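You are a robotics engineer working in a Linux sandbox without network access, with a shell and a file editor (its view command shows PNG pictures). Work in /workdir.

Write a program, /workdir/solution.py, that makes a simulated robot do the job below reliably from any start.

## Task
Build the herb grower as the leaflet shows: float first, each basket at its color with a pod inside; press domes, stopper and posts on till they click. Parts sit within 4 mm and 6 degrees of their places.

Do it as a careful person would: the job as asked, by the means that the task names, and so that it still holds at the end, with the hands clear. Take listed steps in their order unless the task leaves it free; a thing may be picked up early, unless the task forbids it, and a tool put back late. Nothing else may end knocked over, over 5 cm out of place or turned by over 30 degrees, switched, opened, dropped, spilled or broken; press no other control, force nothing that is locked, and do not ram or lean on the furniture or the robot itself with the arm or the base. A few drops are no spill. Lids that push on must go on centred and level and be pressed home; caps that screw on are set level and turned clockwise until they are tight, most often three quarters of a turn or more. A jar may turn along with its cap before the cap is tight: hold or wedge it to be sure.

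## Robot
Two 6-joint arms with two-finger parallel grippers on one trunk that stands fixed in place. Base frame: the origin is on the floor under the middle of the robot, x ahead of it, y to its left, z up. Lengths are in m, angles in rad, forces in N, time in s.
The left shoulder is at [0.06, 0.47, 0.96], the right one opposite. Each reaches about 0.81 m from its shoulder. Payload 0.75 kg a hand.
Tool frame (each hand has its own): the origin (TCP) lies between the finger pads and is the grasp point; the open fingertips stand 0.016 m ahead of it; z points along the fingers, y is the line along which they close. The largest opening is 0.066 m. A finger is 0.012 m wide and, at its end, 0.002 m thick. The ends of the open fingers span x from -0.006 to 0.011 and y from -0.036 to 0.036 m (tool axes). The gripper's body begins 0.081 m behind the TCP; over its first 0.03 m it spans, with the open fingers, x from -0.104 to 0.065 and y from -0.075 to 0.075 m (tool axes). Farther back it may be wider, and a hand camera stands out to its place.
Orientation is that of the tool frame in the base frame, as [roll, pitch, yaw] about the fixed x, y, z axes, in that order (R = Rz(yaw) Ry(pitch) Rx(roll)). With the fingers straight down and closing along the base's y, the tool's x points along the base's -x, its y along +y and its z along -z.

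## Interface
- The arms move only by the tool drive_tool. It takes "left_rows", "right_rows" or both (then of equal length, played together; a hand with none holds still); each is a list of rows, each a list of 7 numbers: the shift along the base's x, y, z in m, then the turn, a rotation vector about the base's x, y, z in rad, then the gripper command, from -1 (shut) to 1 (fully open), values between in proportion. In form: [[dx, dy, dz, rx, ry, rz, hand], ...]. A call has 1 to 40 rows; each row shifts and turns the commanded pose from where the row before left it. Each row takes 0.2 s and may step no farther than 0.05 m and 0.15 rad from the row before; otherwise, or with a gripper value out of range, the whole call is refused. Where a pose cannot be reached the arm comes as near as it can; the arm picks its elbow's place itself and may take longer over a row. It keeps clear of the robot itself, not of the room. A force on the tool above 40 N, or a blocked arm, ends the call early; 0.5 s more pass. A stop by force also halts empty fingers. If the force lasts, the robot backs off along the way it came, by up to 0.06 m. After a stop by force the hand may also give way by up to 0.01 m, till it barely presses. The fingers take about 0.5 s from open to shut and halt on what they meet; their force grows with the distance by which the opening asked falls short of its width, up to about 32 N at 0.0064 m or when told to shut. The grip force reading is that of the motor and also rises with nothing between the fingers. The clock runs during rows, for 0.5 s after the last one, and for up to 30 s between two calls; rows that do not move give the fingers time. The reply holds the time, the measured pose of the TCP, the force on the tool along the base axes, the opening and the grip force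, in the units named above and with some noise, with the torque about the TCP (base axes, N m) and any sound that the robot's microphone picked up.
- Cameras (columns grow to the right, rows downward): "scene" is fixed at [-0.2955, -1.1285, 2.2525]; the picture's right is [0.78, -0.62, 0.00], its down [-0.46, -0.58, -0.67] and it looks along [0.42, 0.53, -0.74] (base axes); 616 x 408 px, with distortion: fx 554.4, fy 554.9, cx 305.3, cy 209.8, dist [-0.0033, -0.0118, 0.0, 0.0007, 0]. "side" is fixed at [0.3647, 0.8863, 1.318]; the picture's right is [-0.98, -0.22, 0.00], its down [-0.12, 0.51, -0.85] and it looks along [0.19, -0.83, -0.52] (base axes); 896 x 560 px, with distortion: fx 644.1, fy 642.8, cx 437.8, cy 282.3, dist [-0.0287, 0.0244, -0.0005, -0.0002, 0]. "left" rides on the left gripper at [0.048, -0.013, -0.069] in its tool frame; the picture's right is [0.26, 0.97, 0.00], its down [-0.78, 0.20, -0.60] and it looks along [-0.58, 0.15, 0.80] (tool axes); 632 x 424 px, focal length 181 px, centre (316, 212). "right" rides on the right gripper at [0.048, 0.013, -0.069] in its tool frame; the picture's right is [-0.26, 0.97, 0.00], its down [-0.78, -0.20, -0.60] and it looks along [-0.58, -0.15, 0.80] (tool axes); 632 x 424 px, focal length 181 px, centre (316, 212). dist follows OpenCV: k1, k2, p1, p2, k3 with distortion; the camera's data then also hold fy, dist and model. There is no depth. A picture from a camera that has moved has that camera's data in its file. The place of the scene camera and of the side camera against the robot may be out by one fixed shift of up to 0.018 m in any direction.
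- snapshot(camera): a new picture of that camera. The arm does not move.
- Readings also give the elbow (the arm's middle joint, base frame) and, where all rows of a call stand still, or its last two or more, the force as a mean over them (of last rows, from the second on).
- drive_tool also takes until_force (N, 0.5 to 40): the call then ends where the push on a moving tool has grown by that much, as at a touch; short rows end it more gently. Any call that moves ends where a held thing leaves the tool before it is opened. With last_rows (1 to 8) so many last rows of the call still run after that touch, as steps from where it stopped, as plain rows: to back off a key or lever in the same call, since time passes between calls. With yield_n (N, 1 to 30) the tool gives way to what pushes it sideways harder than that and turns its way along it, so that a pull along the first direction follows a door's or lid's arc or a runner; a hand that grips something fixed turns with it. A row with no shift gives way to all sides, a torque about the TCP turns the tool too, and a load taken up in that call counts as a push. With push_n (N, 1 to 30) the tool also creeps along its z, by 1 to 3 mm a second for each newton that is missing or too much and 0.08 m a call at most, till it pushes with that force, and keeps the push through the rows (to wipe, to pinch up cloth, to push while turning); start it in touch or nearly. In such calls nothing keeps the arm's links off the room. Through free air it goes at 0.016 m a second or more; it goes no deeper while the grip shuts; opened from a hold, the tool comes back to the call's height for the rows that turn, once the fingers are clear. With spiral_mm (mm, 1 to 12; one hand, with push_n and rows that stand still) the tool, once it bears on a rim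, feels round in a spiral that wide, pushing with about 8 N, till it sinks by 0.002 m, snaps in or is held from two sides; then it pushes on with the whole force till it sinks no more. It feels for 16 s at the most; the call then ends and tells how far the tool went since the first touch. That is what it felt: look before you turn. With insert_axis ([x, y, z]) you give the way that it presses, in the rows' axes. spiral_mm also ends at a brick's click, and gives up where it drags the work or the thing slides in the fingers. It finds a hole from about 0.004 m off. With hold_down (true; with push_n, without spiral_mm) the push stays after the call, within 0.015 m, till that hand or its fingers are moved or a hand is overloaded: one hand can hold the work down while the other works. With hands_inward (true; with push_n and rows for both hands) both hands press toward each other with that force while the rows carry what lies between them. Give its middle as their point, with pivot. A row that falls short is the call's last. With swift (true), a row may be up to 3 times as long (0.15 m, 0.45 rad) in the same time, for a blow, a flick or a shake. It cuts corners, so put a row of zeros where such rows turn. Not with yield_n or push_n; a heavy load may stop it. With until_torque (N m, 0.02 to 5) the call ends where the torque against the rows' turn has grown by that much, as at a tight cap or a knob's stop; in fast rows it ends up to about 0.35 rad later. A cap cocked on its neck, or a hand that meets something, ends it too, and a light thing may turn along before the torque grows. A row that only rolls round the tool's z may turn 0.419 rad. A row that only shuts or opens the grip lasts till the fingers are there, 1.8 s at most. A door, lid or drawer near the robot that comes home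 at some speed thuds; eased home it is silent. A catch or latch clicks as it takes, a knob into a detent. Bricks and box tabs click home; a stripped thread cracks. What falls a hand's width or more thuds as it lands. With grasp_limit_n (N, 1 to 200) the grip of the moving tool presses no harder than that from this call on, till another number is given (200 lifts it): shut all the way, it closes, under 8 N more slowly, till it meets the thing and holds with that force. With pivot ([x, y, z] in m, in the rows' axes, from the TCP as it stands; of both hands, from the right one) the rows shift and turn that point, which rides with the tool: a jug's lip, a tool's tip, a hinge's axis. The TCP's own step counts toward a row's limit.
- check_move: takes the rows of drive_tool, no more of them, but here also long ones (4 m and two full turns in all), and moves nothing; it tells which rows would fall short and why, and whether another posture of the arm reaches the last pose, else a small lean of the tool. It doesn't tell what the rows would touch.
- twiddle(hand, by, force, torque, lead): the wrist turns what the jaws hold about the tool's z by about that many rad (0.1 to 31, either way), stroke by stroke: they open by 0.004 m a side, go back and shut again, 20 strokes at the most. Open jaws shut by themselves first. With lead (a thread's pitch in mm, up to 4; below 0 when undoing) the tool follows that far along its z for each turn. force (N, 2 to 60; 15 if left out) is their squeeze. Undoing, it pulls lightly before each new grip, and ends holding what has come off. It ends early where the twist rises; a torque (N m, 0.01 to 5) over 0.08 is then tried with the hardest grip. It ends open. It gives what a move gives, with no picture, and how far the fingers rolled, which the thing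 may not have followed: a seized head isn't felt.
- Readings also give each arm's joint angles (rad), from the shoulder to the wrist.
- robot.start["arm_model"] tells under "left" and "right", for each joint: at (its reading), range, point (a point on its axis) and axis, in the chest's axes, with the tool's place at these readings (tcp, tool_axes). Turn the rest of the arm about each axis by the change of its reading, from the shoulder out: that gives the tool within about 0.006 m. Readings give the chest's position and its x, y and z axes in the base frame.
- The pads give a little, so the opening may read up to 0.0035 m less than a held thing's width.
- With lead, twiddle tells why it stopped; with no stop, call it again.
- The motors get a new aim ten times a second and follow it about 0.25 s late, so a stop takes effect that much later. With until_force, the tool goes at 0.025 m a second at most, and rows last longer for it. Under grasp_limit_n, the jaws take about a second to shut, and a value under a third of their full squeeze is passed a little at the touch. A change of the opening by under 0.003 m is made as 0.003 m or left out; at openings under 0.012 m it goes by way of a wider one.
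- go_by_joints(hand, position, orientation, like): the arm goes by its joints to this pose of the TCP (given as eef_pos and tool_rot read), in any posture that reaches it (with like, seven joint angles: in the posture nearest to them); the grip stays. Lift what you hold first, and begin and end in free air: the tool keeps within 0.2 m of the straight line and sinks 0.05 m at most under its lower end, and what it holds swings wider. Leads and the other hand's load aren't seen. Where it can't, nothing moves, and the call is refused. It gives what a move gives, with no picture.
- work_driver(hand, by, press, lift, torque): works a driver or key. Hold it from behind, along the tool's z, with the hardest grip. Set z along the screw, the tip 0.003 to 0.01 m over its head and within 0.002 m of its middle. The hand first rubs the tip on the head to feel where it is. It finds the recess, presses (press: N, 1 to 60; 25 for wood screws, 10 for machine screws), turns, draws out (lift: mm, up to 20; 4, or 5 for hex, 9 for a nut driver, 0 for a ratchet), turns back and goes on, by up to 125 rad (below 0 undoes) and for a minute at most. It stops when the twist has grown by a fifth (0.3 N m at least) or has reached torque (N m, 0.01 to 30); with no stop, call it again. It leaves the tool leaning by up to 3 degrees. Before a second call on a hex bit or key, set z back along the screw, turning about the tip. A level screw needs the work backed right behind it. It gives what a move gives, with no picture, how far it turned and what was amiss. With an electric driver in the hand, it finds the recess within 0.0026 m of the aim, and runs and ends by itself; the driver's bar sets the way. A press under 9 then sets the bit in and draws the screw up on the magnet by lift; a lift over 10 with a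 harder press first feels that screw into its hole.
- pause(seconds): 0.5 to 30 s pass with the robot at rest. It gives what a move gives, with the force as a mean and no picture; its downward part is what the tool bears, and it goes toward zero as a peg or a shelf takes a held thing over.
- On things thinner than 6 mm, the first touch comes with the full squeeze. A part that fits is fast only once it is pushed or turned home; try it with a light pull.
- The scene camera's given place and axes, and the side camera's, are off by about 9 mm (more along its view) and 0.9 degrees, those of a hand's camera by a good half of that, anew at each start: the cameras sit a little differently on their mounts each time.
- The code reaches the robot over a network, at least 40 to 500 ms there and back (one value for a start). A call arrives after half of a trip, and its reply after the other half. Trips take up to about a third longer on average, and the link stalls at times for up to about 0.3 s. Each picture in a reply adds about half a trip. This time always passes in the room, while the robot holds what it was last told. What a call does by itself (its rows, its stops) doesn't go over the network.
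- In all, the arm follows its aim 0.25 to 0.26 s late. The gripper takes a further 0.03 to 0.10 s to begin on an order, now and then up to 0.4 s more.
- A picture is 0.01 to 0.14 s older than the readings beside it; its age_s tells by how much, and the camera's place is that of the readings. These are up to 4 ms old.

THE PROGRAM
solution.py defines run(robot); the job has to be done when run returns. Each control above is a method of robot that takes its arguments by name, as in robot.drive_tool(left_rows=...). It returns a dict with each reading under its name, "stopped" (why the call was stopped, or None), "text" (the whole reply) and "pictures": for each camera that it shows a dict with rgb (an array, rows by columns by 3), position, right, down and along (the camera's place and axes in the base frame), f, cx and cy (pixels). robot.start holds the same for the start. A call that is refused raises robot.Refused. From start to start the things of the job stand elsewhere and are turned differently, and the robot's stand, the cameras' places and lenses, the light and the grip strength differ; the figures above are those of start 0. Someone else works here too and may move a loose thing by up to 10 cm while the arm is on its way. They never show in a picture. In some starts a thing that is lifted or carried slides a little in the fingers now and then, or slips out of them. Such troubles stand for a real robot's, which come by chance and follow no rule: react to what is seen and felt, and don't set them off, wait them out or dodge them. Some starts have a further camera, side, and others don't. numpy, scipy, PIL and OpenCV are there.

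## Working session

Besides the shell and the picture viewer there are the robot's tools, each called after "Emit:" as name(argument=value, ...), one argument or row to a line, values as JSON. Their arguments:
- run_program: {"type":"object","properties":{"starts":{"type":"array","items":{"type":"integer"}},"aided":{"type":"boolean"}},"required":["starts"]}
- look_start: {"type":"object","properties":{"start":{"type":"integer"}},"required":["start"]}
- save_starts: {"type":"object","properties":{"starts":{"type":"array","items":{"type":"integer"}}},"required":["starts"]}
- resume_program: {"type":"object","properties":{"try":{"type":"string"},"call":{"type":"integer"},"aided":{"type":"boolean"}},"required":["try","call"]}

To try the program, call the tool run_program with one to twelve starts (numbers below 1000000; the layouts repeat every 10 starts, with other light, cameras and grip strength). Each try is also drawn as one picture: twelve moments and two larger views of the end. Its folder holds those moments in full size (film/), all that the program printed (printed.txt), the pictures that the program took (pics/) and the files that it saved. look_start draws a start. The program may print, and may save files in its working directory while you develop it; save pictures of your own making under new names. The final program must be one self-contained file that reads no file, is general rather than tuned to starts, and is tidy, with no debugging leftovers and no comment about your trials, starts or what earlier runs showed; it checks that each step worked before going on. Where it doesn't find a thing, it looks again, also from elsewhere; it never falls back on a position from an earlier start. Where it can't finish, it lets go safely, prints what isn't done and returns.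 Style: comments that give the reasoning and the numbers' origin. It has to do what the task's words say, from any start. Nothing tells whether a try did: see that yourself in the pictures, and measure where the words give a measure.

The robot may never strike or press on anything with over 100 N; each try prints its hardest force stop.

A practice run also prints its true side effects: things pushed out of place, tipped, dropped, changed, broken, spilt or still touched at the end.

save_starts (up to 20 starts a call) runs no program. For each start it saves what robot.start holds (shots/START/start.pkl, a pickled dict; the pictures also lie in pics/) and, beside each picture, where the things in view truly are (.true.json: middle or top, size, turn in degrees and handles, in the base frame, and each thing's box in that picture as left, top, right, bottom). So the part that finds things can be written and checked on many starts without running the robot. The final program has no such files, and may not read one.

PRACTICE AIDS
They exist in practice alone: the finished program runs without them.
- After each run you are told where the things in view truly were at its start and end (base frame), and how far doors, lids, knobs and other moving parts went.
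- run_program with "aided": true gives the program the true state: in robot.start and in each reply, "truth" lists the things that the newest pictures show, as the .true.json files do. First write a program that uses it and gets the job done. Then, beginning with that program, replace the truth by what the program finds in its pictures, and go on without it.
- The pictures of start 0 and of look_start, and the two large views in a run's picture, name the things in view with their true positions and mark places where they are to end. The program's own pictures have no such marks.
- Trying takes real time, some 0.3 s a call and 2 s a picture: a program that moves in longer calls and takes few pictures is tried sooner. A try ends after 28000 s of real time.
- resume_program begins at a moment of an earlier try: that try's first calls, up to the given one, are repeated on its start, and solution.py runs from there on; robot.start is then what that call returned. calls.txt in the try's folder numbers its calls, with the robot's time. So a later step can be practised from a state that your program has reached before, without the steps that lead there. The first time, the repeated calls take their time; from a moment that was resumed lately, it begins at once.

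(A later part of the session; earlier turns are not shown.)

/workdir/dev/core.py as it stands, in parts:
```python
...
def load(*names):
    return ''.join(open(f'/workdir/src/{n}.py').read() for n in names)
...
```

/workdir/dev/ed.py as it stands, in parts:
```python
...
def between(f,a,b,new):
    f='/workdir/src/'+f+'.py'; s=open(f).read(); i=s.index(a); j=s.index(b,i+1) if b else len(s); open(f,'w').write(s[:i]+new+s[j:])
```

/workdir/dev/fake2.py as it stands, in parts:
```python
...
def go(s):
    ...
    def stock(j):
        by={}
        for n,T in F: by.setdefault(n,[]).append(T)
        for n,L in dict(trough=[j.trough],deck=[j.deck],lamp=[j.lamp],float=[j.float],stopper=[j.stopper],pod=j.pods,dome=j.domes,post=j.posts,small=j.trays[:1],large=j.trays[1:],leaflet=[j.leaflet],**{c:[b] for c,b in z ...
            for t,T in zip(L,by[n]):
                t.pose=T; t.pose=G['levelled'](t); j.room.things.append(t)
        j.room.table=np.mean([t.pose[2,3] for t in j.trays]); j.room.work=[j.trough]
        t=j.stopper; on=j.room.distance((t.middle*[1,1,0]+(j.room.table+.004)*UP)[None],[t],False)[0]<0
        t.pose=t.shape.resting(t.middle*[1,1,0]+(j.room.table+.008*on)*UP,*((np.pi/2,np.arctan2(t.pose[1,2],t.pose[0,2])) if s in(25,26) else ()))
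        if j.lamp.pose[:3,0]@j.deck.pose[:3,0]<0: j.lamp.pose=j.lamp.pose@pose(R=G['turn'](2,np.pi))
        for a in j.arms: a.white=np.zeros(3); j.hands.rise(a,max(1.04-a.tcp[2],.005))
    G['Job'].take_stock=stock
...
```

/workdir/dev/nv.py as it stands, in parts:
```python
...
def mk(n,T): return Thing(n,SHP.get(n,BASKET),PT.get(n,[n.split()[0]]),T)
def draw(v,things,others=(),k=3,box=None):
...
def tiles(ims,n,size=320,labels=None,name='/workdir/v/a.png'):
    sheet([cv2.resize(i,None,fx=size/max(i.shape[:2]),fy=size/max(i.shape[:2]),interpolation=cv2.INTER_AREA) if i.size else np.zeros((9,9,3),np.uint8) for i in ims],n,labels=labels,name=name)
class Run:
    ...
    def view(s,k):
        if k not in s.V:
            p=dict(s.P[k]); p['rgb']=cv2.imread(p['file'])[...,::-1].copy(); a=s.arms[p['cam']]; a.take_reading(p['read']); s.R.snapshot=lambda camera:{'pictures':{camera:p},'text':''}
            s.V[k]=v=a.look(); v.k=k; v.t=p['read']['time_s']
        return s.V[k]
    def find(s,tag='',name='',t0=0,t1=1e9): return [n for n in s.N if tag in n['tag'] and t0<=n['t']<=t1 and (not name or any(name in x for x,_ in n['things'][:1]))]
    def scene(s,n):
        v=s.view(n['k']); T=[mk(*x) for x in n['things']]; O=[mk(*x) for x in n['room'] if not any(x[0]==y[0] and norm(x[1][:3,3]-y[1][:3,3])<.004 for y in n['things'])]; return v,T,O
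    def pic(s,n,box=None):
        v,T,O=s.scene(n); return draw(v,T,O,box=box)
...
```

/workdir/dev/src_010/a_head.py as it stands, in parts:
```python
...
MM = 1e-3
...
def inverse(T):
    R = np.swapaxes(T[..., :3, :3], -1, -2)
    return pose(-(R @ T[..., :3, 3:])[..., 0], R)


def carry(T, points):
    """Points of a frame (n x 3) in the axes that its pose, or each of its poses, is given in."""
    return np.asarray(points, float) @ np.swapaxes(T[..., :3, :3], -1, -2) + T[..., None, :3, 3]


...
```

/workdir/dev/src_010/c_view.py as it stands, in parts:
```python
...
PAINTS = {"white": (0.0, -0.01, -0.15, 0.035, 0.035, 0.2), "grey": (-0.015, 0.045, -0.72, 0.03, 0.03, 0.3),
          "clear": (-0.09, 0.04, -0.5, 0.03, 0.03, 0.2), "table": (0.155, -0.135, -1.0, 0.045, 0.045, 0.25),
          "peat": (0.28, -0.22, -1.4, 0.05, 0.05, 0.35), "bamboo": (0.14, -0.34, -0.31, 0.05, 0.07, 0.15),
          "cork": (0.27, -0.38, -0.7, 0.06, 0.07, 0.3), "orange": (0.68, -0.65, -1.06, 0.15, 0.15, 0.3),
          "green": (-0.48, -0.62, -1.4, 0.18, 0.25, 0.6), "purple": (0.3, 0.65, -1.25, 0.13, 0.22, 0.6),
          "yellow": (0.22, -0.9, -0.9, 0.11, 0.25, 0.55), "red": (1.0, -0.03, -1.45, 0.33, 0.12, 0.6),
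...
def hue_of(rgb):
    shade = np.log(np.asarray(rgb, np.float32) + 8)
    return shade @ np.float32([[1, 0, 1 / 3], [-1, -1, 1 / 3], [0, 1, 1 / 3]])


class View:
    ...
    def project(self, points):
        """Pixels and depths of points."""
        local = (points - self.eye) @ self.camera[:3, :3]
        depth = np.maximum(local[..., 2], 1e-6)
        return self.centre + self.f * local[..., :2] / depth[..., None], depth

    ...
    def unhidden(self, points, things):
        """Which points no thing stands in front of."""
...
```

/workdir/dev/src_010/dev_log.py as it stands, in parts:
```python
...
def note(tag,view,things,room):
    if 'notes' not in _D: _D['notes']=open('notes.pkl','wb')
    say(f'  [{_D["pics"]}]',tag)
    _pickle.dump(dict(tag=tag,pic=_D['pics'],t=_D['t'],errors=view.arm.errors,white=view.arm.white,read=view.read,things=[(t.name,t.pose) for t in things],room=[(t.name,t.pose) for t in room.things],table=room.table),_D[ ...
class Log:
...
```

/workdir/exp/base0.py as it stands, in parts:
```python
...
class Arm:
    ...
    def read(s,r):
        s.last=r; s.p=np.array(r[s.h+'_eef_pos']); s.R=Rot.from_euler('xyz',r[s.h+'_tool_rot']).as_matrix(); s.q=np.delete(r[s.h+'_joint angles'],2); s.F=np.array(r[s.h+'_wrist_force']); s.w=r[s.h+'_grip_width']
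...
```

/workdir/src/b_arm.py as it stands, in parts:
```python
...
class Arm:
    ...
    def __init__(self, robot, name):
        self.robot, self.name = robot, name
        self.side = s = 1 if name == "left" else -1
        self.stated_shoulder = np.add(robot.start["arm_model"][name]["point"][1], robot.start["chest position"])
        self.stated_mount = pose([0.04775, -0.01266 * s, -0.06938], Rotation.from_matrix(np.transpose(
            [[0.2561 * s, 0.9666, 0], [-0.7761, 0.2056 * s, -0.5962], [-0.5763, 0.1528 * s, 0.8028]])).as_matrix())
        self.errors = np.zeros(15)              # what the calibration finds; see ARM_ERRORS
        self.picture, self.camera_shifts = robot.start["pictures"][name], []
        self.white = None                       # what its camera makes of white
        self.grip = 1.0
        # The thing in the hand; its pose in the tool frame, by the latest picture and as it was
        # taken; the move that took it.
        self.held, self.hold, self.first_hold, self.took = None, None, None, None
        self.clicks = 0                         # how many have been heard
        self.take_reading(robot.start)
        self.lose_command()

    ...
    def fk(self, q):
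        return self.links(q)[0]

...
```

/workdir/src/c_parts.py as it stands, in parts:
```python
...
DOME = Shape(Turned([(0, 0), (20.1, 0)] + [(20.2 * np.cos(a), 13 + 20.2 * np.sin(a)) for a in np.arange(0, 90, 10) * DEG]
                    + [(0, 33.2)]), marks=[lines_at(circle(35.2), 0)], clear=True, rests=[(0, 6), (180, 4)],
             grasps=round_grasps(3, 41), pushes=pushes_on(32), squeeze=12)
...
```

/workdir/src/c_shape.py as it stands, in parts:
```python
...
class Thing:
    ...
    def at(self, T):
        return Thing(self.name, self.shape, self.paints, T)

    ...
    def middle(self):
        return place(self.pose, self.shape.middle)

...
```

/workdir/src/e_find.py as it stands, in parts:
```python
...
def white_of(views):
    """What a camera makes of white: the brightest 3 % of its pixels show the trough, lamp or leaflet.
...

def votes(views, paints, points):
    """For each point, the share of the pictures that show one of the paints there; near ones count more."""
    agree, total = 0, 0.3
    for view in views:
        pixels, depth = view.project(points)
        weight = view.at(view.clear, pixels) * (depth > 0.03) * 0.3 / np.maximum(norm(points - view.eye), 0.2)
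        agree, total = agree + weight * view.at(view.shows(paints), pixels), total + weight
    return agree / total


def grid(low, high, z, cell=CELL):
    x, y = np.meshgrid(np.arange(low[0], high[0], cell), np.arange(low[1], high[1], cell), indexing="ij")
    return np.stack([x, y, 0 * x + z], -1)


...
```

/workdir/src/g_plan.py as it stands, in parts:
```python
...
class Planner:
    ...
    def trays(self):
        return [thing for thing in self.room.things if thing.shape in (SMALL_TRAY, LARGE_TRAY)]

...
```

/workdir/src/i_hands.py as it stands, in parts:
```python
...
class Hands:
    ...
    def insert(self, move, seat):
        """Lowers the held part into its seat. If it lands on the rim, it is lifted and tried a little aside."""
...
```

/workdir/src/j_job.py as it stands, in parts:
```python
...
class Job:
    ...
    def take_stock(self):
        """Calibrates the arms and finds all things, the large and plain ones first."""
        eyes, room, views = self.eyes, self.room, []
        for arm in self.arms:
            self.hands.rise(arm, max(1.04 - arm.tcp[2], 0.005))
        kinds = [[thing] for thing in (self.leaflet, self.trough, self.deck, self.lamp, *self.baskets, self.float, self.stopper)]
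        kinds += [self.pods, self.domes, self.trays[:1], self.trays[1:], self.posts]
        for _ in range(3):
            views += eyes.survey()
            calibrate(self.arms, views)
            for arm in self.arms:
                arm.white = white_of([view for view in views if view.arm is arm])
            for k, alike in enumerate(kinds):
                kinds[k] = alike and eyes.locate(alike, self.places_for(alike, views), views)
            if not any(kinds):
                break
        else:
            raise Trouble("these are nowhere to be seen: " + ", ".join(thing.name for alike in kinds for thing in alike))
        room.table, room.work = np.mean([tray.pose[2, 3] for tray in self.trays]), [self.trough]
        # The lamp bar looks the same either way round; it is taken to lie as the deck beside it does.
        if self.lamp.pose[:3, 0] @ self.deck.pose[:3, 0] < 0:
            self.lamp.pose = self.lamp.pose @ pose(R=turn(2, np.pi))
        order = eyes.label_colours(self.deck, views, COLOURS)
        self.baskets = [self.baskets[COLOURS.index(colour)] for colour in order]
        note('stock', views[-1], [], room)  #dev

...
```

```bash
cd /workdir && cat dev/nv.py; cat src/c_view.py src/e_fit.py
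```

```text
# note viewer / replay: N=Run('008_start39'); N.view(k) = View of picture k; N.show([note numbers])
import sys,os,pickle,time
sys.path.insert(0,'/workdir/dev'); sys.path.insert(0,'/workdir')
import util; from util import sheet
from core import load,FakeRobot
exec(load('a_head','b_arm','c_shape','c_parts','c_view','d_calib','e_fit','e_find','f_room','g_plan','h_eyes','i_hands'))
np.set_printoptions(precision=1,suppress=True,linewidth=200)
def say(*a): print(*[round(float(x),2) if isinstance(x,(float,np.floating)) else x for x in a])
def note(*a): pass
SHP={'trough':TROUGH,'deck':DECK,'lamp bar':LAMP,'float':FLOAT,'stopper':STOPPER,'pod':POD,'dome':DOME,'post':POST,'small tray':SMALL_TRAY,'large tray':LARGE_TRAY,'leaflet':LEAFLET}
PT={'trough':['white'],'deck':['bamboo'],'lamp bar':['white'],'float':['cork','orange'],'stopper':['blue'],'pod':['peat'],'dome':['clear'],'post':[],'small tray':['grey','clear'],'large tray':['grey','clear','bamboo'],'leaflet':['white']}
TN={'stoneware trough':'trough','level float':'float','planting deck':'deck','peat pod':'pod','humidity dome':'dome'}
def mk(n,T): return Thing(n,SHP.get(n,BASKET),PT.get(n,[n.split()[0]]),T)
def draw(v,things,others=(),k=3,box=None):
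    im=cv2.resize(v.rgb,None,fx=k,fy=k,interpolation=cv2.INTER_CUBIC); im=(255*(im/255.)**.8).astype(np.uint8)
    cs,_=cv2.findContours(cv2.resize(v.clear,None,fx=k,fy=k,interpolation=0),cv2.RETR_LIST,1); cv2.drawContours(im,cs,-1,(255,0,255),1)
    for t in things:
        p,n=v.edges(t,[*things,*others])
        if len(p)==0: continue
        uv=v.project(p)[0]; off,sure,sc=v.steps_near(p,n,1)
        for a,o,s in zip(uv,off,sure): cv2.circle(im,tuple(np.int32((a+.5)*k*8-4)),10,(0,255,0) if abs(o)<1 and s>.5 else (255,255,0) if s>.5 else (0,200,255),-1,cv2.LINE_AA,3)
    if box is not None:
        t=things[0] if box is True or isinstance(box,(int,float)) else box; m=8 if box is True or not isinstance(box,(int,float)) else box
        uv=v.project(carry(t.pose,t.shape.skin))[0]; lo=np.clip(uv.min(0)-m,0,[600,400]).astype(int)*k; hi=np.clip(uv.max(0)+m,20,[632,424]).astype(int)*k; im=im[lo[1]:hi[1],lo[0]:hi[0]]
    return im
def tiles(ims,n,size=320,labels=None,name='/workdir/v/a.png'):
    sheet([cv2.resize(i,None,fx=size/max(i.shape[:2]),fy=size/max(i.shape[:2]),interpolation=cv2.INTER_AREA) if i.size else np.zeros((9,9,3),np.uint8) for i in ims],n,labels=labels,name=name)
class Run:
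    def __init__(s,d):
        s.d=d if '/' in d else '/workdir/runs/'+d; s.L=util.calls(s.d); s.P=util.pics(s.d,load=False); s.R=FakeRobot(s.L[0][2]); s.arms={h:Arm(s.R,h) for h in('left','right')}; s.N=[]; s.V={}
        if os.path.exists(s.d+'/notes.pkl'):
            f=open(s.d+'/notes.pkl','rb')
            while True:
                try: s.N.append(pickle.load(f))
                except Exception: break
        for h,a in s.arms.items(): a.camera_shifts=[]
        for n in s.N:
            c=[k for k in range(max(0,n['pic']-25),min(n['pic']+1,len(s.P)))]
            n['k']=min(c,key=lambda k:np.abs(np.delete(s.P[k]['read'][s.P[k]['cam']+'_joint angles'],2)-n['read']).max()-1e-4*k); a=s.arms[s.P[n['k']]['cam']]; a.errors=n['errors']; a.white=n['white']
    def view(s,k):
        if k not in s.V:
            p=dict(s.P[k]); p['rgb']=cv2.imread(p['file'])[...,::-1].copy(); a=s.arms[p['cam']]; a.take_reading(p['read']); s.R.snapshot=lambda camera:{'pictures':{camera:p},'text':''}
            s.V[k]=v=a.look(); v.k=k; v.t=p['read']['time_s']
        return s.V[k]
    def find(s,tag='',name='',t0=0,t1=1e9): return [n for n in s.N if tag in n['tag'] and t0<=n['t']<=t1 and (not name or any(name in x for x,_ in n['things'][:1]))]
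    def scene(s,n):
        v=s.view(n['k']); T=[mk(*x) for x in n['things']]; O=[mk(*x) for x in n['room'] if not any(x[0]==y[0] and norm(x[1][:3,3]-y[1][:3,3])<.004 for y in n['things'])]; return v,T,O
    def pic(s,n,box=None):
        v,T,O=s.scene(n); return draw(v,T,O,box=box)
    def truth(s,k,name):
        return [t for t in s.P[k]['truth'] or [] if name.split()[0] in t['name']]
def show(items,n=4,size=380,box=None):
    tiles([r.pic(x,box) for r,x in items],n,size,[f"{r.d[-2:]} t{x['t']:.0f} k{x['k']} {x['tag']}" for r,x in items])
def tname(n): return {'trough':'stoneware trough','float':'level float','deck':'planting deck','pod':'peat pod','dome':'humidity dome'}.get(n,n.replace(' basket',' seed basket'))
def nearest_truth(L,t):
    c=[x for x in L or [] if x['name']==tname(t.name)]
    return min(c,key=lambda x:norm(t.middle-x['centre'])) if c else None
def tcentre(t): return t.middle-(.003+.001)*t.pose[:3,2]*(t.shape is DECK)-.001*t.pose[:3,2]*(t.shape in(TROUGH,LAMP))*0
def gauge(r,arm):
    """rigid map from my frame to the true one, from all close looks of this arm"""
    A=[];B=[]
    for n in r.N:
        if n['tag'] in('inspect','hover','set down','stock') and (r.P[n['k']]['cam']==arm or n['tag']=='stock'):
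            for x in (n['things'] if n['tag']!='stock' else n['room']):
                t=mk(*x); tr=nearest_truth(r.P[n['k']]['truth'] if n['tag']!='stock' else r.L[0][2]['truth'],t)
                if tr and tr['tilt']<3 and norm(t.middle-tr['centre'])<.02 and (n['tag']!='stock' or (t.middle[1]>-.05)==(arm=='left')): A.append(tcentre(t)); B.append(tr['centre'])
    A,B=np.array(A),np.array(B); m=A.mean(0); J=np.concatenate([np.tile(np.eye(3),(len(A),1,1)),np.cross(np.eye(3)[None],(A-m)[:,None]).transpose(0,2,1)],2).reshape(-1,6)
    x=np.linalg.solve(J.T@J+np.diag([0,0,0,.05,.05,.003]),J.T@(B-A).ravel()); return nudged(pose(m),x)@pose(-m),np.std((B-A).ravel()-J@x)
def recal(r):
    import pickle; E=pickle.load(open('/workdir/dev/cal.pkl','rb'))[r.d.split('/')[-1]]
    for a,e in zip(r.arms.values(),E): a.errors=e
    r.V={}


# ---------------------------------------------------------------- pictures

# A finger's blade and its root, as fitted to their outline in the hand camera's pictures: corners
# in tool x, y beyond the pad, and tool z.
FINGER = [np.array(corners) * MM for corners in (
    [(x, y, 16.8) for x in (-1.7, 9) for y in (-1, 2.7)] + [(-22, 3.5, -42), (23, 2, -32), (19, 24.5, -35)],
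    [(-20, 4, -42), (-16, 11, -91), (39, 3, -66), (19, -1, -36), (24, 12, -43), (22.5, 34, -40), (36, 12, -68), (-14, 47, -72)])]

# Colours as measured in pictures, against the camera's white: the logarithms of red/green, of
# blue/green and of the brightness, then how far each varies with the shading.
PAINTS = {"white": (0.0, -0.01, -0.15, 0.035, 0.035, 0.2), "grey": (-0.015, 0.045, -0.72, 0.03, 0.03, 0.3),
          "clear": (-0.09, 0.04, -0.5, 0.03, 0.03, 0.2), "table": (0.155, -0.135, -1.0, 0.045, 0.045, 0.25),
          "peat": (0.28, -0.22, -1.4, 0.05, 0.05, 0.35), "bamboo": (0.14, -0.34, -0.31, 0.05, 0.07, 0.15),
          "cork": (0.27, -0.38, -0.7, 0.06, 0.07, 0.3), "orange": (0.68, -0.65, -1.06, 0.15, 0.15, 0.3),
          "green": (-0.48, -0.62, -1.4, 0.18, 0.25, 0.6), "purple": (0.3, 0.65, -1.25, 0.13, 0.22, 0.6),
          "yellow": (0.22, -0.9, -0.9, 0.11, 0.25, 0.55), "red": (1.0, -0.03, -1.45, 0.33, 0.12, 0.6),
          "blue": (-0.42, 0.45, -1.15, 0.12, 0.12, 0.55), "other": (0.0, 0.0, -1.5, 0.6, 0.6, 1.2)}


def hue_of(rgb):
    shade = np.log(np.asarray(rgb, np.float32) + 8)
    return shade @ np.float32([[1, 0, 1 / 3], [-1, -1, 1 / 3], [0, 1, 1 / 3]])


class View:
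    """A hand camera's picture, with the joint readings that it was taken at."""

    def __init__(self, arm, picture, read):
        self.arm, self.read, self.opening = arm, read, arm.opening
        self.rgb = np.ascontiguousarray(picture["rgb"][..., :3])
        self.f, self.centre = picture["f"], np.array([picture["cx"], picture["cy"]]) - 0.5
        self.labels = self.labelled = None
        self.update()

    def tone(self):
        """On a log scale a step counts the same in light and shade. Colour counts double, as the
        clear domes differ from the tray in little else."""
        shade = np.log(self.rgb.astype(np.float32) + 30)
        return 2 * shade - shade.mean(-1, keepdims=True)

    def update(self):
        self.tool = self.arm.fk(self.read + self.arm.errors[:6])
        self.camera = self.arm.camera_at(self.read, self.arm.errors)
        self.eye = self.camera[:3, 3]
        self.clear = np.zeros(self.rgb.shape[:2], np.uint8)
        self.clear[2:-2, 2:-2] = 1
        for piece, side in itertools.product(FINGER, (1, -1)):
            corners = (piece + [0, self.opening / 2, 0]) * [1, side, 1]
            pixels = np.clip(self.project(carry(self.tool, corners))[0], -2e4, 2e4)
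            cv2.fillConvexPoly(self.clear, cv2.convexHull(np.int32(pixels)), 0)

    def shows(self, paints):
        """Whether each pixel's likeliest paint is one of these."""
        if self.labelled is not self.arm.white:
            hue = hue_of(cv2.GaussianBlur(self.rgb, (3, 3), 0)) - self.arm.white
            costs = [cv2.transform(np.square(hue - np.float32(p[:3])), 0.5 / np.square([p[3:]])) + np.float32(np.log(p[3:]).sum())
                     for p in PAINTS.values()]
            self.labels, self.labelled = np.argmin(costs, 0).astype(np.uint8), self.arm.white
            self.labels[(self.rgb.min(-1) > 215) & (self.rgb.max(-1) > 250)] = list(PAINTS).index("white")
        return np.isin(list(PAINTS), paints)[self.labels]

    def project(self, points):
        """Pixels and depths of points."""
        local = (points - self.eye) @ self.camera[:3, :3]
        depth = np.maximum(local[..., 2], 1e-6)
        return self.centre + self.f * local[..., :2] / depth[..., None], depth

    def rays(self, pixels):
        flat = (np.asarray(pixels, float) - self.centre) / self.f
        return unit(np.concatenate([flat, np.ones_like(flat[..., :1])], -1) @ self.camera[:3, :3].T)

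    def at(self, image, pixels):
        """An image's nearest values at pixels; those outside it take the border's."""
        column = np.clip(pixels[..., 0] + 0.5, 0, image.shape[1] - 1).astype(int)
        return image[np.clip(pixels[..., 1] + 0.5, 0, image.shape[0] - 1).astype(int), column]

    def unhidden(self, points, things):
        """Which points no thing stands in front of."""
        steps = np.r_[np.arange(1, 30, 2), np.arange(30, 340, 4)] * MM
        toward, seen = unit(self.eye - points), np.ones(len(points), bool)
        for thing in things:
            # Most things are nowhere near the sight lines, and of the others only the box needs walking through.
            near = np.flatnonzero(seen & (norm(np.cross(thing.middle - points, toward)) < thing.shape.radius))
            if len(near):
                start, along = carry(inverse(thing.pose), points[near]), toward[near] @ thing.pose[:3, :3] + 1e-12
                ends = np.sort((thing.shape.box[:, None] - start) / along, 0)
                enter, leave = np.maximum(ends[0].max(1), 0), np.minimum(ends[1].min(1), norm(self.eye - points[near]))
                far = enter[:, None] + steps[steps < (leave - enter).max()]
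                ray, k = np.nonzero(far < leave[:, None])
                seen[near[ray[thing.shape.distance(start[ray] + far[ray, k, None] * along[ray]) < -0.3 * MM]]] = False
        return seen

    def edges(self, thing, others):
        """The thing's edges that this picture can show: their points, and the normals of the planes
        through them and the eye."""
        rows = thing.shape.edges(place(inverse(thing.pose), self.eye))
        points = carry(thing.pose, rows[:, :3])
        planes = np.cross(rows[:, 3:] @ thing.pose[:3, :3].T, unit(points - self.eye))
        pixels, depth = self.project(points)
        keep = (self.at(self.clear, pixels) > 0) & (depth > 0.03) & (norm(planes) > 0.2)
        keep[keep] = self.unhidden(points[keep], [other for other in others if other is not thing] + [thing] * (not thing.shape.clear))
        return points[keep], unit(planes[keep])

    def steps_near(self, points, planes, reach):
        """Looks across each edge for a step in the picture, about reach pixels to either side.
        Returns how far off it is (pixels), how sure it is (0 to 1), and pixels per metre there."""
        pixels, depth = self.project(points)
        across = (planes @ self.camera[:3, :3])[:, :2]
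        scale, across = self.f / depth / norm(across), unit(across)
        offsets = np.arange(-int(4 * reach + 4), int(4 * reach + 5)) / 2
        line = pixels[:, None] + offsets[:, None] * across[:, None]
        beside = (across[:, ::-1] * [1, -1])[:, None]
        tone = sum(cv2.remap(self.tone, np.float32(line + k * beside), None, cv2.INTER_LINEAR) for k in (-1, 0, 1)) / 3
        step = norm(tone[:, 3:] - tone[:, :-3]) * (self.at(self.clear, line[:, 3:]) & self.at(self.clear, line[:, :-3]))
        before, here, after, offsets = step[:, :-2], step[:, 1:-1], step[:, 2:], offsets[2:-3] + 0.25
        # Grain makes steps of about 0.03; from 0.1 on a step is surely an edge.
        sure = ((here > before) & (here >= after) & (before > 0) & (after > 0)) * here ** 2 / (here ** 2 + 0.07 ** 2)
        best = (sure * here ** 0.3 * np.exp(-0.5 * (offsets / reach) ** 2)).argmax(1)
        before, here, after, sure = (a[np.arange(len(best)), best] for a in (before, here, after, sure))
        return offsets[best] + 0.25 * (after - before) / np.maximum(2 * here - before - after, 1e-6) * (sure > 0), sure, scale


# ---------------------------------------------------------------- fitting shapes to pictures

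def fit(thing, views, spread, others=(), reaches=(4, 3, 2, 1.5, 1, 1), shake=0.5 * MM):
    """Moves a thing till its edges lie on the pictures' steps, and returns the share of them that do.
    The spread says how far it may be from where it was: a matrix whose columns are such steps.
    Shake is how far each camera may be from its reckoned place."""
    start, size = thing.pose, spread.shape[1]
    x = np.zeros(size)                      # in units of the spread
    for reach in reaches:
        H, g, found, sought = np.eye(size), x.copy(), 0, 5
        for view in views:
            points, planes = view.edges(thing, others)
            if len(points) < 5:
                continue
            # A step of reach beyond the first is a pixel, or 1.5 mm where that is more.
            wide = 1 + (reach - 1) * np.clip(1.5 * MM * view.f / np.median(view.project(points)[1]), 1, 4)
            off, sure, scale = view.steps_near(points, planes, wide)
            # Edge points less than 4 pixels apart share their errors and count as one.
            crowd = np.minimum(1, scale * 2.5 * MM / 4)
            weight = crowd * sure / (1 + (off / (0.6 * wide)) ** 2) / (0.5 ** 2 + (0.3 * MM * scale) ** 2)
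            # Blur and round corners make a thing look up to a pixel larger or smaller all round, just as
            # if it were nearer or farther. That and the shake are each picture's own unknowns.
            swell = planes @ unit(points.mean(0) - view.eye)
            swell *= (0.7 + 0.2 * MM * scale) / max(swell.std(), 1e-3)
            J = np.c_[scale[:, None] * np.c_[planes, np.cross(points - start[:3, 3], planes)] @ spread, off]
            own = np.c_[scale[:, None] * planes * shake, swell]
            mixed = own.T @ (weight[:, None] * J)
            A = J.T @ (weight[:, None] * J) - mixed.T @ np.linalg.solve(own.T @ (weight[:, None] * own) + np.eye(4), mixed)
            H, g = H + A[:-1, :-1], g - A[:-1, -1]
            found, sought = found + (crowd * sure * (np.abs(off) < 0.8 + 0.4 * MM * scale)).sum(), sought + crowd.sum()
        x -= np.linalg.solve(H, g)
        thing.pose = nudged(start, spread @ x)
    return found / sought
```

```bash
cd /workdir && grep -v '!' runs/011_start57/out.txt | grep -v "weak dome" | cut -c1-120 | head -40; cat > dev/s57.py <<'EOF'
from nv import *
r=Run('011_start57')
ims=[]
for k in (11,12,16,18):
    ims.append(cv2.imread(r.P[k]['file'])[...,::-1])
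tiles(ims,2,640)
print(len(r.P),[p['cam'][0] for p in r.P[:22]])
EOF
cd dev && python3 s57.py
```

```text
104 calibrated [[ -3.6  -2.5   2.5  -5.    1.2  30.1   1.   -4.4  -3.8   8.5  -2.   -6.8   0.2  -0.3   0.4]
 [ 24.4   1.9  -2.4 -59.9 -23.7  95.9  -6.6   1.9   8.1  -3.9   1.4   5.3  -0.2   0.3  -0.4]] 0.14 outline 0.23 [856 411
104 locate leaflet 0.86 0.34 lean 59.77 [836.8 303.4 875.1] 
104 locate trough 0.76 0.64 lean 0.69 [503.3 203.4 773.7] 
104 locate deck 0.93 0.59 lean 0.15 [521.8 590.  765. ] 
104 locate lamp bar 0.82 0.35 lean 0.81 [523.8 483.4 766.5] 
104 locate green basket 0.81 0.73 lean 0.8 [ 563.7 -201.6  779.7] 
104 locate purple basket 0.74 0.61 lean 1.42 [ 411.  -202.2  779.1] 
104 locate yellow basket 0.86 0.8 lean 73.34 [ 732.  -261.   758.4] 
104 locate red basket 0.82 0.75 lean 0.52 [ 487.6 -201.3  779.9] 
104 locate float 0.81 0.49 lean 89.67 [565.2  67.5 753.6] 
104 locate stopper 0.95 0.91 lean 1.5 [474.9  -7.  758.7] 
104 locate pod 0.9 0.58 lean 0.52 [ 671.7 -139.6  772. ] 
104 locate pod 0.92 0.41 lean 0.7 [ 514.4 -124.7  772.1] 
104 locate pod 0.92 0.35 lean 0.87 [ 460.8 -121.6  771.7] 
104 locate pod 0.76 0.3 lean 4.09 [412.3 -55.1 772. ] 
104 locate dome 0.61 0.4 lean 13.62 [352.4 -73.9 762.5] 
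104 locate dome 0.59 0.39 lean 4.44 [664.5 -33.6 764.7] 
104 locate small tray 0.91 0.84 lean 0.28 [ 525.5 -109.5  766.7] 
104 locate large tray 0.78 0.75 lean 0.24 [523.3 528.1 753. ] 
104 locate post 0.88 0.3 lean 0.19 [476.2 422.  836. ] 
104 locate post 0.85 0.3 lean 0.1 [576.  424.6 836.1] 
233 calibrated [[ -4.7  -1.2   1.1  -5.    2.2  30.5   1.   -4.5  -4.2   8.   -2.   -7.2   0.2  -0.3   0.7]
 [ 24.8   4.   -6.1 -58.8 -22.5  95.8  -6.6   1.8   8.2  -4.9   1.4   4.9  -0.2   0.3  -0.7]] 0.17 outline 0.23 [3908 24
348 calibrated [[ -6.3  -0.3   1.   -4.6   2.2  29.1   1.   -4.5  -4.3   8.6  -1.7  -7.8   0.2  -0.9   0.6]
 [ 24.7   4.   -5.9 -58.6 -21.4  96.1  -6.7   1.8   8.3  -4.6   1.4   5.1  -0.2   0.9  -0.6]] 0.18 outline 0.22 [7249 51
58 ['l', 'l', 'l', 'l', 'l', 'l', 'l', 'l', 'l', 'l', 'r', 'r', 'r', 'r', 'r', 'r', 'r', 'r', 'r', 'r', 'l', 'l']
```

View /workdir/v/a.png

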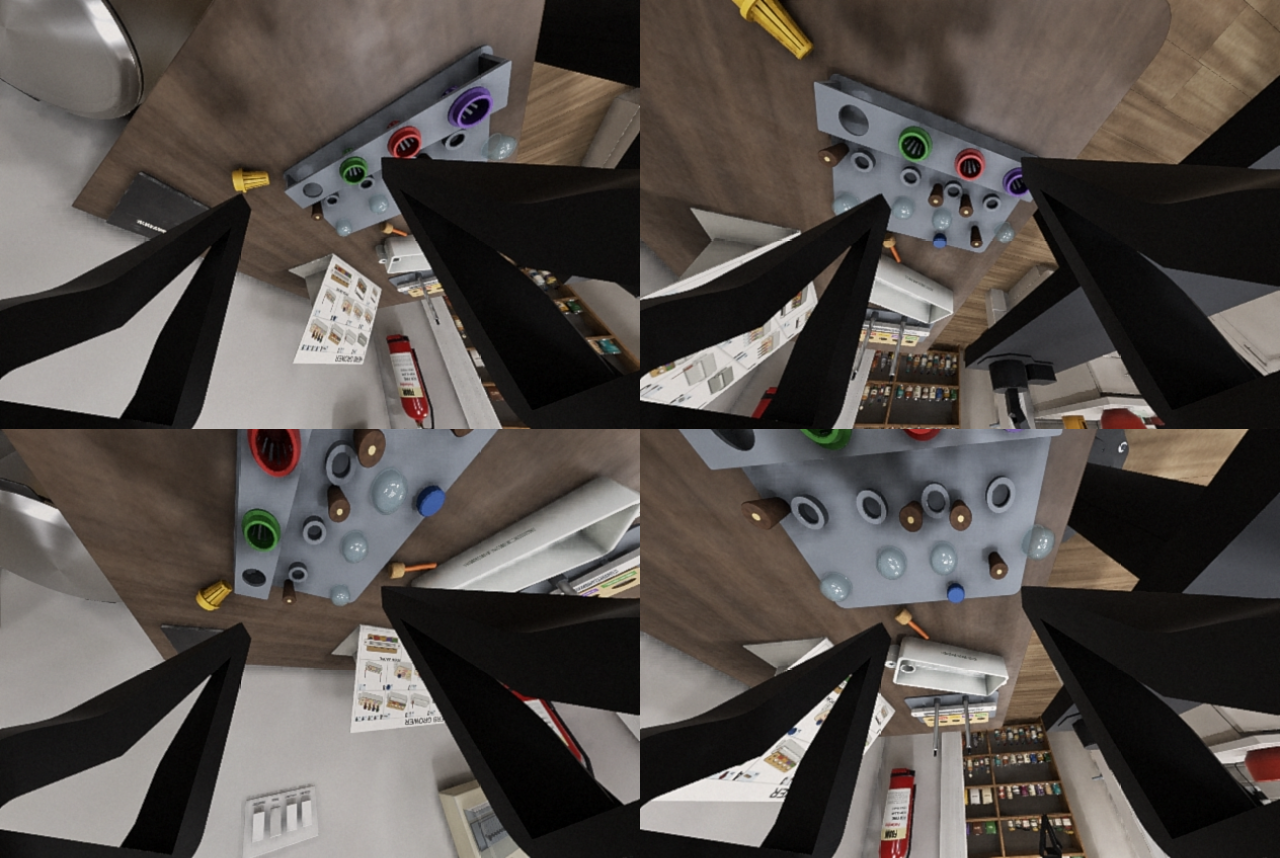

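```bash
cd /workdir/dev && cat > hue2.py <<'EOF'
from nv import *
import glob
np.set_printoptions(precision=3,suppress=True,linewidth=200)
ref=Run('011_start52')
for d in sorted(glob.glob('/workdir/runs/01[01]_start*')):
    r=Run(d); tr=r.L[0][2].get('truth')
    n=r.find('stock')
    if n: room=[mk(*x) for x in n[0]['room']]
    else:
        # calibration from the log
        txt=open(d+'/out.txt').read(); m=re.search(r'calibrated \[\[(.*?)\]\s*\[(.*?)\]\]',txt,re.S)
        for a,g in zip(r.arms.values(),m.groups()): a.errors=np.array(g.split(),float)*1e-3
        room=[mk(*x) for x in Run('010_start47').find('stock')[0]['room']]
    V=[r.view(k) for k in range(20)]
    for h,a in r.arms.items():
        vs=[v for v in V if v.arm is a]; a.white=white_of(vs)
        tray=[t for t in room if t.name=='small tray'][0]
        pts=carry(tray.pose,grid((-.15,-.05),(.15,.115),.008,.008).reshape(-1,3))
        dm=np.array([t.middle+[x,y,0] for t in room if t.name=='dome' and abs(t.middle[2]-.765)<.004 for x in(-.009,0,.009) for y in(-.009,0,.009)])
        out=[]
        for P in(pts,dm):
            H=[]
            for v in vs:
                px,dp=v.project(P); ok=(v.at(v.clear,px)>0)&(dp>.03)&(dp<.45); ok[ok]=v.unhidden(P[ok],[t for t in room if t.name!='dome' and t is not tray])
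                H.append(hue_of(v.at(cv2.GaussianBlur(v.rgb,(3,3),0),px[ok])))
            H=np.vstack(H); out.append(np.median(H,0)-a.white if len(H)>20 else np.full(3,np.nan))
        print(d[-2:],h[0],'tray',out[0],'dome-tray',out[1]-out[0])
EOF
timeout 560 python3 hue2.py 2>&1 | grep -v Warn
```

```text
40 l tray [-0.046  0.074 -0.712] dome-tray [-0.046 -0.03   0.23 ]
40 r tray [-0.043  0.082 -0.703] dome-tray [-0.049 -0.014  0.256]
41 l tray [-0.031  0.039 -0.656] dome-tray [-0.068 -0.006  0.052]
41 r tray [-0.019  0.04  -0.681] dome-tray [-0.054  0.002  0.334]
42 l tray [-0.023  0.043 -0.639] dome-tray [ 0.    -0.007 -0.071]
42 r tray [-0.025  0.053 -0.611] dome-tray [-0.055 -0.006  0.176]
43 l tray [-0.019  0.053 -0.499] dome-tray [-0.056 -0.008  0.168]
43 r tray [-0.026  0.051 -0.509] dome-tray [-0.053 -0.002  0.191]
44 l tray [-0.027  0.05  -0.613] dome-tray [-0.055 -0.01   0.117]
44 r tray [-0.026  0.055 -0.516] dome-tray [-0.055 -0.005  0.158]
45 l tray [-0.011  0.035 -0.605] dome-tray [-0.058 -0.006  0.163]
45 r tray [-0.025  0.038 -0.581] dome-tray [-0.058  0.004  0.218]
46 l tray [-0.038  0.075 -0.634] dome-tray [-0.05  -0.018  0.146]
46 r tray [-0.038  0.081 -0.484] dome-tray [-0.053 -0.018  0.15 ]
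47 l tray [-0.034  0.05  -0.634] dome-tray [-0.055 -0.009  0.103]
47 r tray [-0.03   0.058 -0.543] dome-tray [-0.053 -0.007  0.161]
48 l tray [-0.016  0.021 -0.484] dome-tray [-0.05   0.003  0.087]
48 r tray [-0.015  0.025 -0.482] dome-tray [-0.069  0.019  0.153]
49 l tray [-0.015  0.041 -0.624] dome-tray [-0.064  0.007  0.255]
49 r tray [-0.009  0.044 -0.607] dome-tray [-0.064  0.005  0.262]
50 l tray [-0.045  0.046 -0.587] dome-tray [-0.057 -0.006  0.057]
50 r tray [-0.043  0.063 -0.641] dome-tray [-0.054 -0.006  0.227]
51 l tray [-0.025  0.039 -0.615] dome-tray [-0.064 -0.008  0.087]
51 r tray [-0.027  0.057 -0.622] dome-tray [-0.056 -0.007  0.206]
52 l tray [-0.025  0.054 -0.557] dome-tray [-0.043 -0.013  0.074]
52 r tray [-0.015  0.052 -0.57 ] dome-tray [-0.052 -0.004  0.308]
53 l tray [-0.015  0.038 -0.64 ] dome-tray [-0.056 -0.003  0.114]
53 r tray [-0.022  0.043 -0.504] dome-tray [-0.064  0.008  0.203]
54 l tray [-0.013  0.023 -0.595] dome-tray [-0.06  -0.008  0.034]
54 r tray [-0.016  0.022 -0.519] dome-tray [-0.065  0.016  0.214]
55 l tray [-0.015  0.021 -0.608] dome-tray [-0.06  -0.006  0.143]
55 r tray [-0.019  0.03  -0.648] dome-tray [-0.053 -0.004  0.217]
56 l tray [-0.048  0.041 -0.647] dome-tray [-0.037 -0.016  0.356]
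56 r tray [-0.031  0.05  -0.538] dome-tray [-0.063  0.003  0.216]
57 l tray [-0.058  0.085 -0.515] dome-tray [-0.049 -0.02   0.114]
57 r tray [-0.053  0.078 -0.426] dome-tray [-0.044 -0.018  0.125]
58 l tray [-0.013  0.058 -0.636] dome-tray [-0.058 -0.006  0.029]
58 r tray [-0.011  0.057 -0.638] dome-tray [-0.072  0.003  0.281]
59 l tray [-0.046  0.065 -0.628] dome-tray [-0.067 -0.012  0.095]
59 r tray [-0.045  0.07  -0.608] dome-tray [-0.054 -0.012  0.204]
60 l tray [-0.038  0.05  -0.832] dome-tray [-0.055 -0.009  0.148]
60 r tray [-0.036  0.046 -0.758] dome-tray [-0.055 -0.004  0.312]
61 l tray [-0.021  0.051 -0.533] dome-tray [-0.064 -0.006  0.186]
61 r tray [-0.009  0.044 -0.61 ] dome-tray [-0.055 -0.002  0.273]
62 l tray [-0.017  0.035 -0.532] dome-tray [-0.063 -0.001 -0.008]
62 r tray [-0.021  0.052 -0.597] dome-tray [-0.052  0.     0.189]
63 l tray [-0.009  0.048 -0.51 ] dome-tray [-0.058 -0.006  0.126]
63 r tray [-0.021  0.056 -0.426] dome-tray [-0.054 -0.007  0.146]
```

```bash
cd /workdir && cat > /tmp/e3.py <<'EOF'
import sys; sys.path.insert(0,'dev'); from ed import *
sub('b_arm','''self.white = None                       # what its camera makes of white''','''self.paints = None                      # the paints as its camera sees them''')
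between('c_view','        if self.labelled is not self.arm.white:','            self.labels[(self.rgb','''        if self.labelled is not self.arm.paints:
            hue = hue_of(cv2.GaussianBlur(self.rgb, (3, 3), 0))
            costs = [cv2.transform(np.square(hue - p[:3]), 0.5 / np.square([p[3:]])) + np.log(p[3:]).sum() for p in self.arm.paints]
            self.labels, self.labelled = np.argmin(costs, 0).astype(np.uint8), self.arm.paints
''')
sub('e_find','''def votes(views''','''def paints_of(views, tray):
    """The paints as the camera that took these pictures sees them. A dome differs from the tray by less
    than white can be judged, so once the small tray is found, both are reckoned from its own colour."""
    paints, white = np.float32(list(PAINTS.values())), white_of(views)
    paints[:, :3] += white
    if tray.pose is not None:
        points, colours = carry(tray.pose, grid((-0.15, -0.05), (0.15, 0.115), 8 * MM, 8 * MM).reshape(-1, 3)), []
        for view in views:
            pixels, depth = view.project(points)
            colours += list(view.at(view.rgb, pixels[(view.at(view.clear, pixels) > 0) & (depth > 0.03) & (depth < 0.45)]))
        if len(colours) > 100:
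            paints[np.isin(list(PAINTS), ["grey", "clear"]), :3] += np.median(hue_of(colours), 0) - white - LIT_TRAY
    return paints


def votes(views''')
sub('c_view','''

def hue_of''','''LIT_TRAY = (-0.025, 0.048, -0.58)           # the open part of a tray, likewise


def hue_of''')
sub('j_job','self.pods, self.domes, self.trays[:1], self.trays[1:]','self.pods, self.trays[:1], self.domes, self.trays[1:]')
between('j_job','            for arm in self.arms:\n                arm.white','                kinds[k] = alike and','''            for k, alike in enumerate(kinds):
                if k == 0 or alike and alike[0].shape is DOME:
                    for arm in self.arms:
                        arm.paints = paints_of([view for view in views if view.arm is arm], self.trays[0])
''')
sub('dev_log','white=view.arm.white','paints=view.arm.paints')
EOF
python3 /tmp/e3.py; sed -i "s/a.white=n\['white'\]/a.paints=n['paints'] if 'paints' in n else np.float32(np.array(list(PAINTS.values()))+np.r_[n['white'],0,0,0])/" dev/nv.py; sed -i "s/a.white=np.zeros(3)/a.paints=np.float32(list(G['PAINTS'].values()))/" dev/fake2.py
cd dev && cat > s57.py <<'EOF'
from nv import *
exec(load('j_job'))
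r=Run(sys.argv[1])
V=[r.view(k) for k in range(20)]
j=Job(r.R); j.arms[:]=list(r.arms.values()); j.hands.rise=lambda *a:0
for a in j.arms: a.errors=np.zeros(15)
calls=iter([V,[],[]]); j.eyes.survey=lambda: next(calls)
j.take_stock()
EOF
python3 s57.py 011_start57 2>&1 | grep -i "dome\|tray\|error\|Trace" | cut -c1-150
cat > s60.py <<'EOF'
from nv import *
r=Run('011_start60')
N=r.find('line up','post',830,880)
tiles([r.pic(n,True) if False else draw(r.scene(n)[0],r.scene(n)[1],r.scene(n)[2],box=25) for n in N],4,480,[f"t{n['t']:.0f}" for n in N])
EOF
python3 s60.py
```

```text
locate small tray 0.9 0.84 lean 0.29 [ 525.5 -109.5  766.7] 
locate dome 0.57 0.89 lean 5.6 [563.8 -64.2 765.1] 
locate dome 0.6 0.82 lean 3.97 [664.2 -33.5 765.1] 
locate dome 0.52 0.84 lean 6.85 [488.6 -64.4 765.2] 
locate dome 0.63 0.45 lean 4.87 [353.4 -73.9 762.3] 
locate large tray 0.78 0.79 lean 0.24 [523.3 528.1 753. ] 
```

View /workdir/v/a.png

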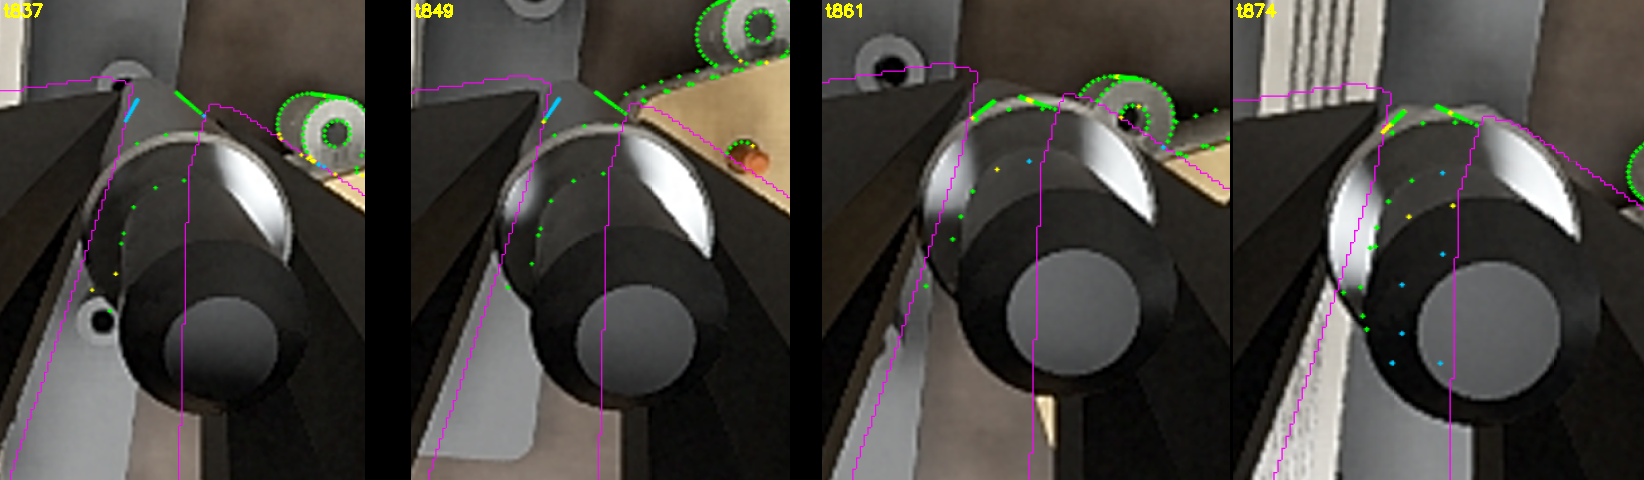

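```bash
cd /workdir/dev && cat > ps.py <<'EOF'
from nv import *
import glob
for d in sorted(sum([glob.glob(f'/workdir/runs/{a}_start*') for a in sys.argv[1:]],[])):
    txt=[l for l in open(d+'/out.txt')]
    secs=[]; on=False
    for l in txt:
        if '=====' in l:
            on='post' in l
            if on: secs.append([])
        if on: secs[-1].append(l)
    if not secs: continue
    r=Run(d)
    for s in secs:
        t0=int(s[0].split()[0]); t1=int(s[-1].split()[0]); N=r.find('held','post',t0,t1)
        g=''
        if N:
            n=N[0]; a=r.arms[r.P[n['k']]['cam']]; h=inverse(a.fk(n['read']+n['errors'][:6]))@n['things'][0][1]; g=f"{a.name[0]} sw {np.degrees(np.arctan2(h[0,2],-h[2,2])):.0f}"
        o=[]
        for l in s:
            w=l.split()
            if w[1]=='in' : o.append('e'+w[5])
            if w[1]=='short': o.append(f'>{float(w[2]):.0f}')
            if 'snap' in l: o.append('SNAP')
            if w[1]=='TROUBLE': o.append('T')
            if w[1]=='press': o.append('p')
        print(d[-2:],g,t1-t0,'s',' '.join(o)[:150])
EOF
python3 ps.py 010 011
```

```text
40 l sw -1 80 s e0.68 e0.7 p p p p >-7 p p SNAP p
40 l sw -20 40 s e0.8 e0.76 p SNAP p >-1
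41 l sw -1 81 s e0.83 e0.81 p p p p >-4 p p SNAP p
41 l sw -21 53 s e0.82 e0.72 >16 e0.85 p p p SNAP p >-11
46 l sw 7 184 s T T T e0.66 e0.75 T e0.81 e0.79 p p SNAP p >1
46 l sw -1 43 s e0.79 e0.8 p SNAP p >3
48 l sw -34 72 s e0.8 e0.75 >12 e0.77 >16 e0.8 p SNAP p >1
48 l sw -1 66 s e0.79 e0.69 >17 e0.72 p SNAP p >1
49 l sw -0 50 s e0.77 e0.78 p p p SNAP p >-26
49 l sw 9 55 s e0.79 e0.78 p p SNAP p >-4
50 l sw -1 53 s e0.69 e0.71 p p SNAP p >2
50 l sw 30 111 s e0.66 e0.72 >19 e0.7 >19 e0.63 >17 e0.51 >17 e0.83 p SNAP p >2
51 l sw -1 82 s e0.81 e0.74 p p p p >-8 p p p SNAP p
51 l sw -34 42 s e0.8 e0.81 p p SNAP p >-8
52 l sw 9 90 s e0.69 e0.69 p p p p >-12 p p p SNAP p
52 l sw -30 120 s e0.65 e0.81 T e0.73 T e0.59 e0.61 >18 e0.78 >18 e0.75 >18 e0.76 p SNAP p >2
54 l sw -31 54 s e0.69 e0.84 p p SNAP p >-8
54 l sw 10 62 s e0.8 e0.74 p SNAP p >-0
55 l sw 9 133 s e0.52 e0.6 >14 e0.83 p p p p >-20 T p SNAP p
55 l sw 9 56 s e0.66 e0.62 p SNAP p >-1
56 l sw 10 81 s T e0.68 e0.77 >13 e0.71 p p SNAP p >-7
56 l sw -1 227 s e0.68 e0.76 p p p p p >-20 T p p SNAP p
60 l sw -0 62 s e0.77 e0.85 p p SNAP p >-1
60 l sw 20 663 s e0.63 e0.55 >17 e0.58 >17 e0.84 >17 e0.77 p p p p >-1 T T T T T T T T T T
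61 l sw 0 56 s e0.65 e0.77 p SNAP p >-1
61 l sw -39 71 s e0.81 e0.82 >14 e0.73 p p SNAP p >-2
62 l sw 10 124 s e0.7 e0.69 p p p p >-11 T T p p p SNAP p
62 l sw -31 44 s e0.56 e0.81 p p SNAP p >-6
63 l sw -9 43 s e0.77 e0.79 p p SNAP p >-5
63 l sw -0 129 s e0.65 e0.73 >19 e0.76 >16 e0.72 >22 e0.77 p p p p >-9 p p SNAP p
```

```bash
cd /workdir && for d in runs/01[01]_start*; do awk -v d=${d: -2} '/=====/{on=($3=="post")} on&&$2=="lower"{l=$4; h=$3} on&&$2=="press"&&l!=""{printf "%s:%s/%s ", d,h,l; l=""} on&&$2=="short"&&l!=""{printf "%s:(%s/%s) ", d,h,l; l=""}' $d/out.txt; done; echo; for s in 52 55 56 62; do echo == $s; grep -v '!' runs/011_start$s/out.txt | awk '/=====/{on=($3=="post")} on' | grep -B3 TROUBLE | cut -c1-130; done
```

```text
40:4.5/8.38 40:4.5/8.73 41:4.5/9.21 41:(12.0/16.02) 41:-3.0/5.46 46:4.5/10.59 46:4.5/8.14 48:(4.5/12.13) 48:(12.0/15.52) 48:4.5/9.99 48:(12.0/17.32) 48:-3.0/4.99 49:-6.0/-3.54 49:-3.0/5.15 50:4.5/8.79 50:(12.0/19.12) 50:(12.0/18.66) 50:(12.0/17.17) 50:(12.0/16.98) 50:4.5/11.89 51:4.5/9.22 51:4.5/11.64 52:4.5/9.92 52:(12.0/18.18) 52:(12.0/17.56) 52:(12.0/18.09) 52:4.5/8.57 54:-3.0/3.6 54:-3.0/3.97 55:(4.5/13.81) 55:-3.0/4.28 55:-3.0/3.41 56:(4.5/13.07) 56:-3.0/1.66 56:-3.0/4.62 60:-3.0/5.06 60:(12.0/16.81) 60:(12.0/16.82) 60:(12.0/16.52) 60:4.5/11.32 61:-3.0/3.47 61:(4.5/13.93) 61:4.5/8.03 62:-3.0/2.58 62:-3.0/0.82 63:-3.0/3.07 63:(12.0/18.75) 63:(12.0/16.13) 63:(12.0/21.65) 63:4.5/9.99 
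== 52
661 confirm deck 0.89 1 [ 0.6 -0.8 -0.3] [0.  0.  0.1]
661 confirm trough 0.86 1 [ 0.8 -0.2  0.1] [ 0.  -0.   0.6]
661   [68] line up
661 TROUBLE there is no free way for the left arm
--
676 set down [-0.8 -0.4 -0.2  2.1 -0.5 -2.5] [677.4 228.  748.6]
682 confirm post 0.53 0.3 [-1.   0.5 -0.1] [-0.2  0.1  0.2]
682   [70] set down
682 TROUBLE no arm can take the post to its place
== 55
552 confirm post 0.53 0.3 [ 0.2 -0.6 -0.6] [ 0.3  0.  -0.2]
552   [65] measure
552   [65] measure
552 TROUBLE the post does not click
== 56
583 pick post left 1.28
592 confirm post 0.57 0.3 [ 0.7  0.3 -0.4] [ 1.9 -2.4 -0.1]
592   [54] hover
592 TROUBLE the post is not where it was
--
735 confirm post 0.59 0.3 [-0.  -0.1  0. ] [ 0.  -0.1 -0.1]
735   [67] measure
735   [67] measure
735 TROUBLE the post does not click
== 62
538   [60] measure
542 confirm post 0.59 0.3 [-0.6  1.   0.2] [-0.  -1.  -0.2]
542   [61] hover
542 TROUBLE the post is not where it was
--
549 confirm post 0.61 0.3 [-0.3 -0.7  1.6] [ 0.6 -0.5  0.3]
549   [63] measure
549   [63] measure
549 TROUBLE the post does not click
```

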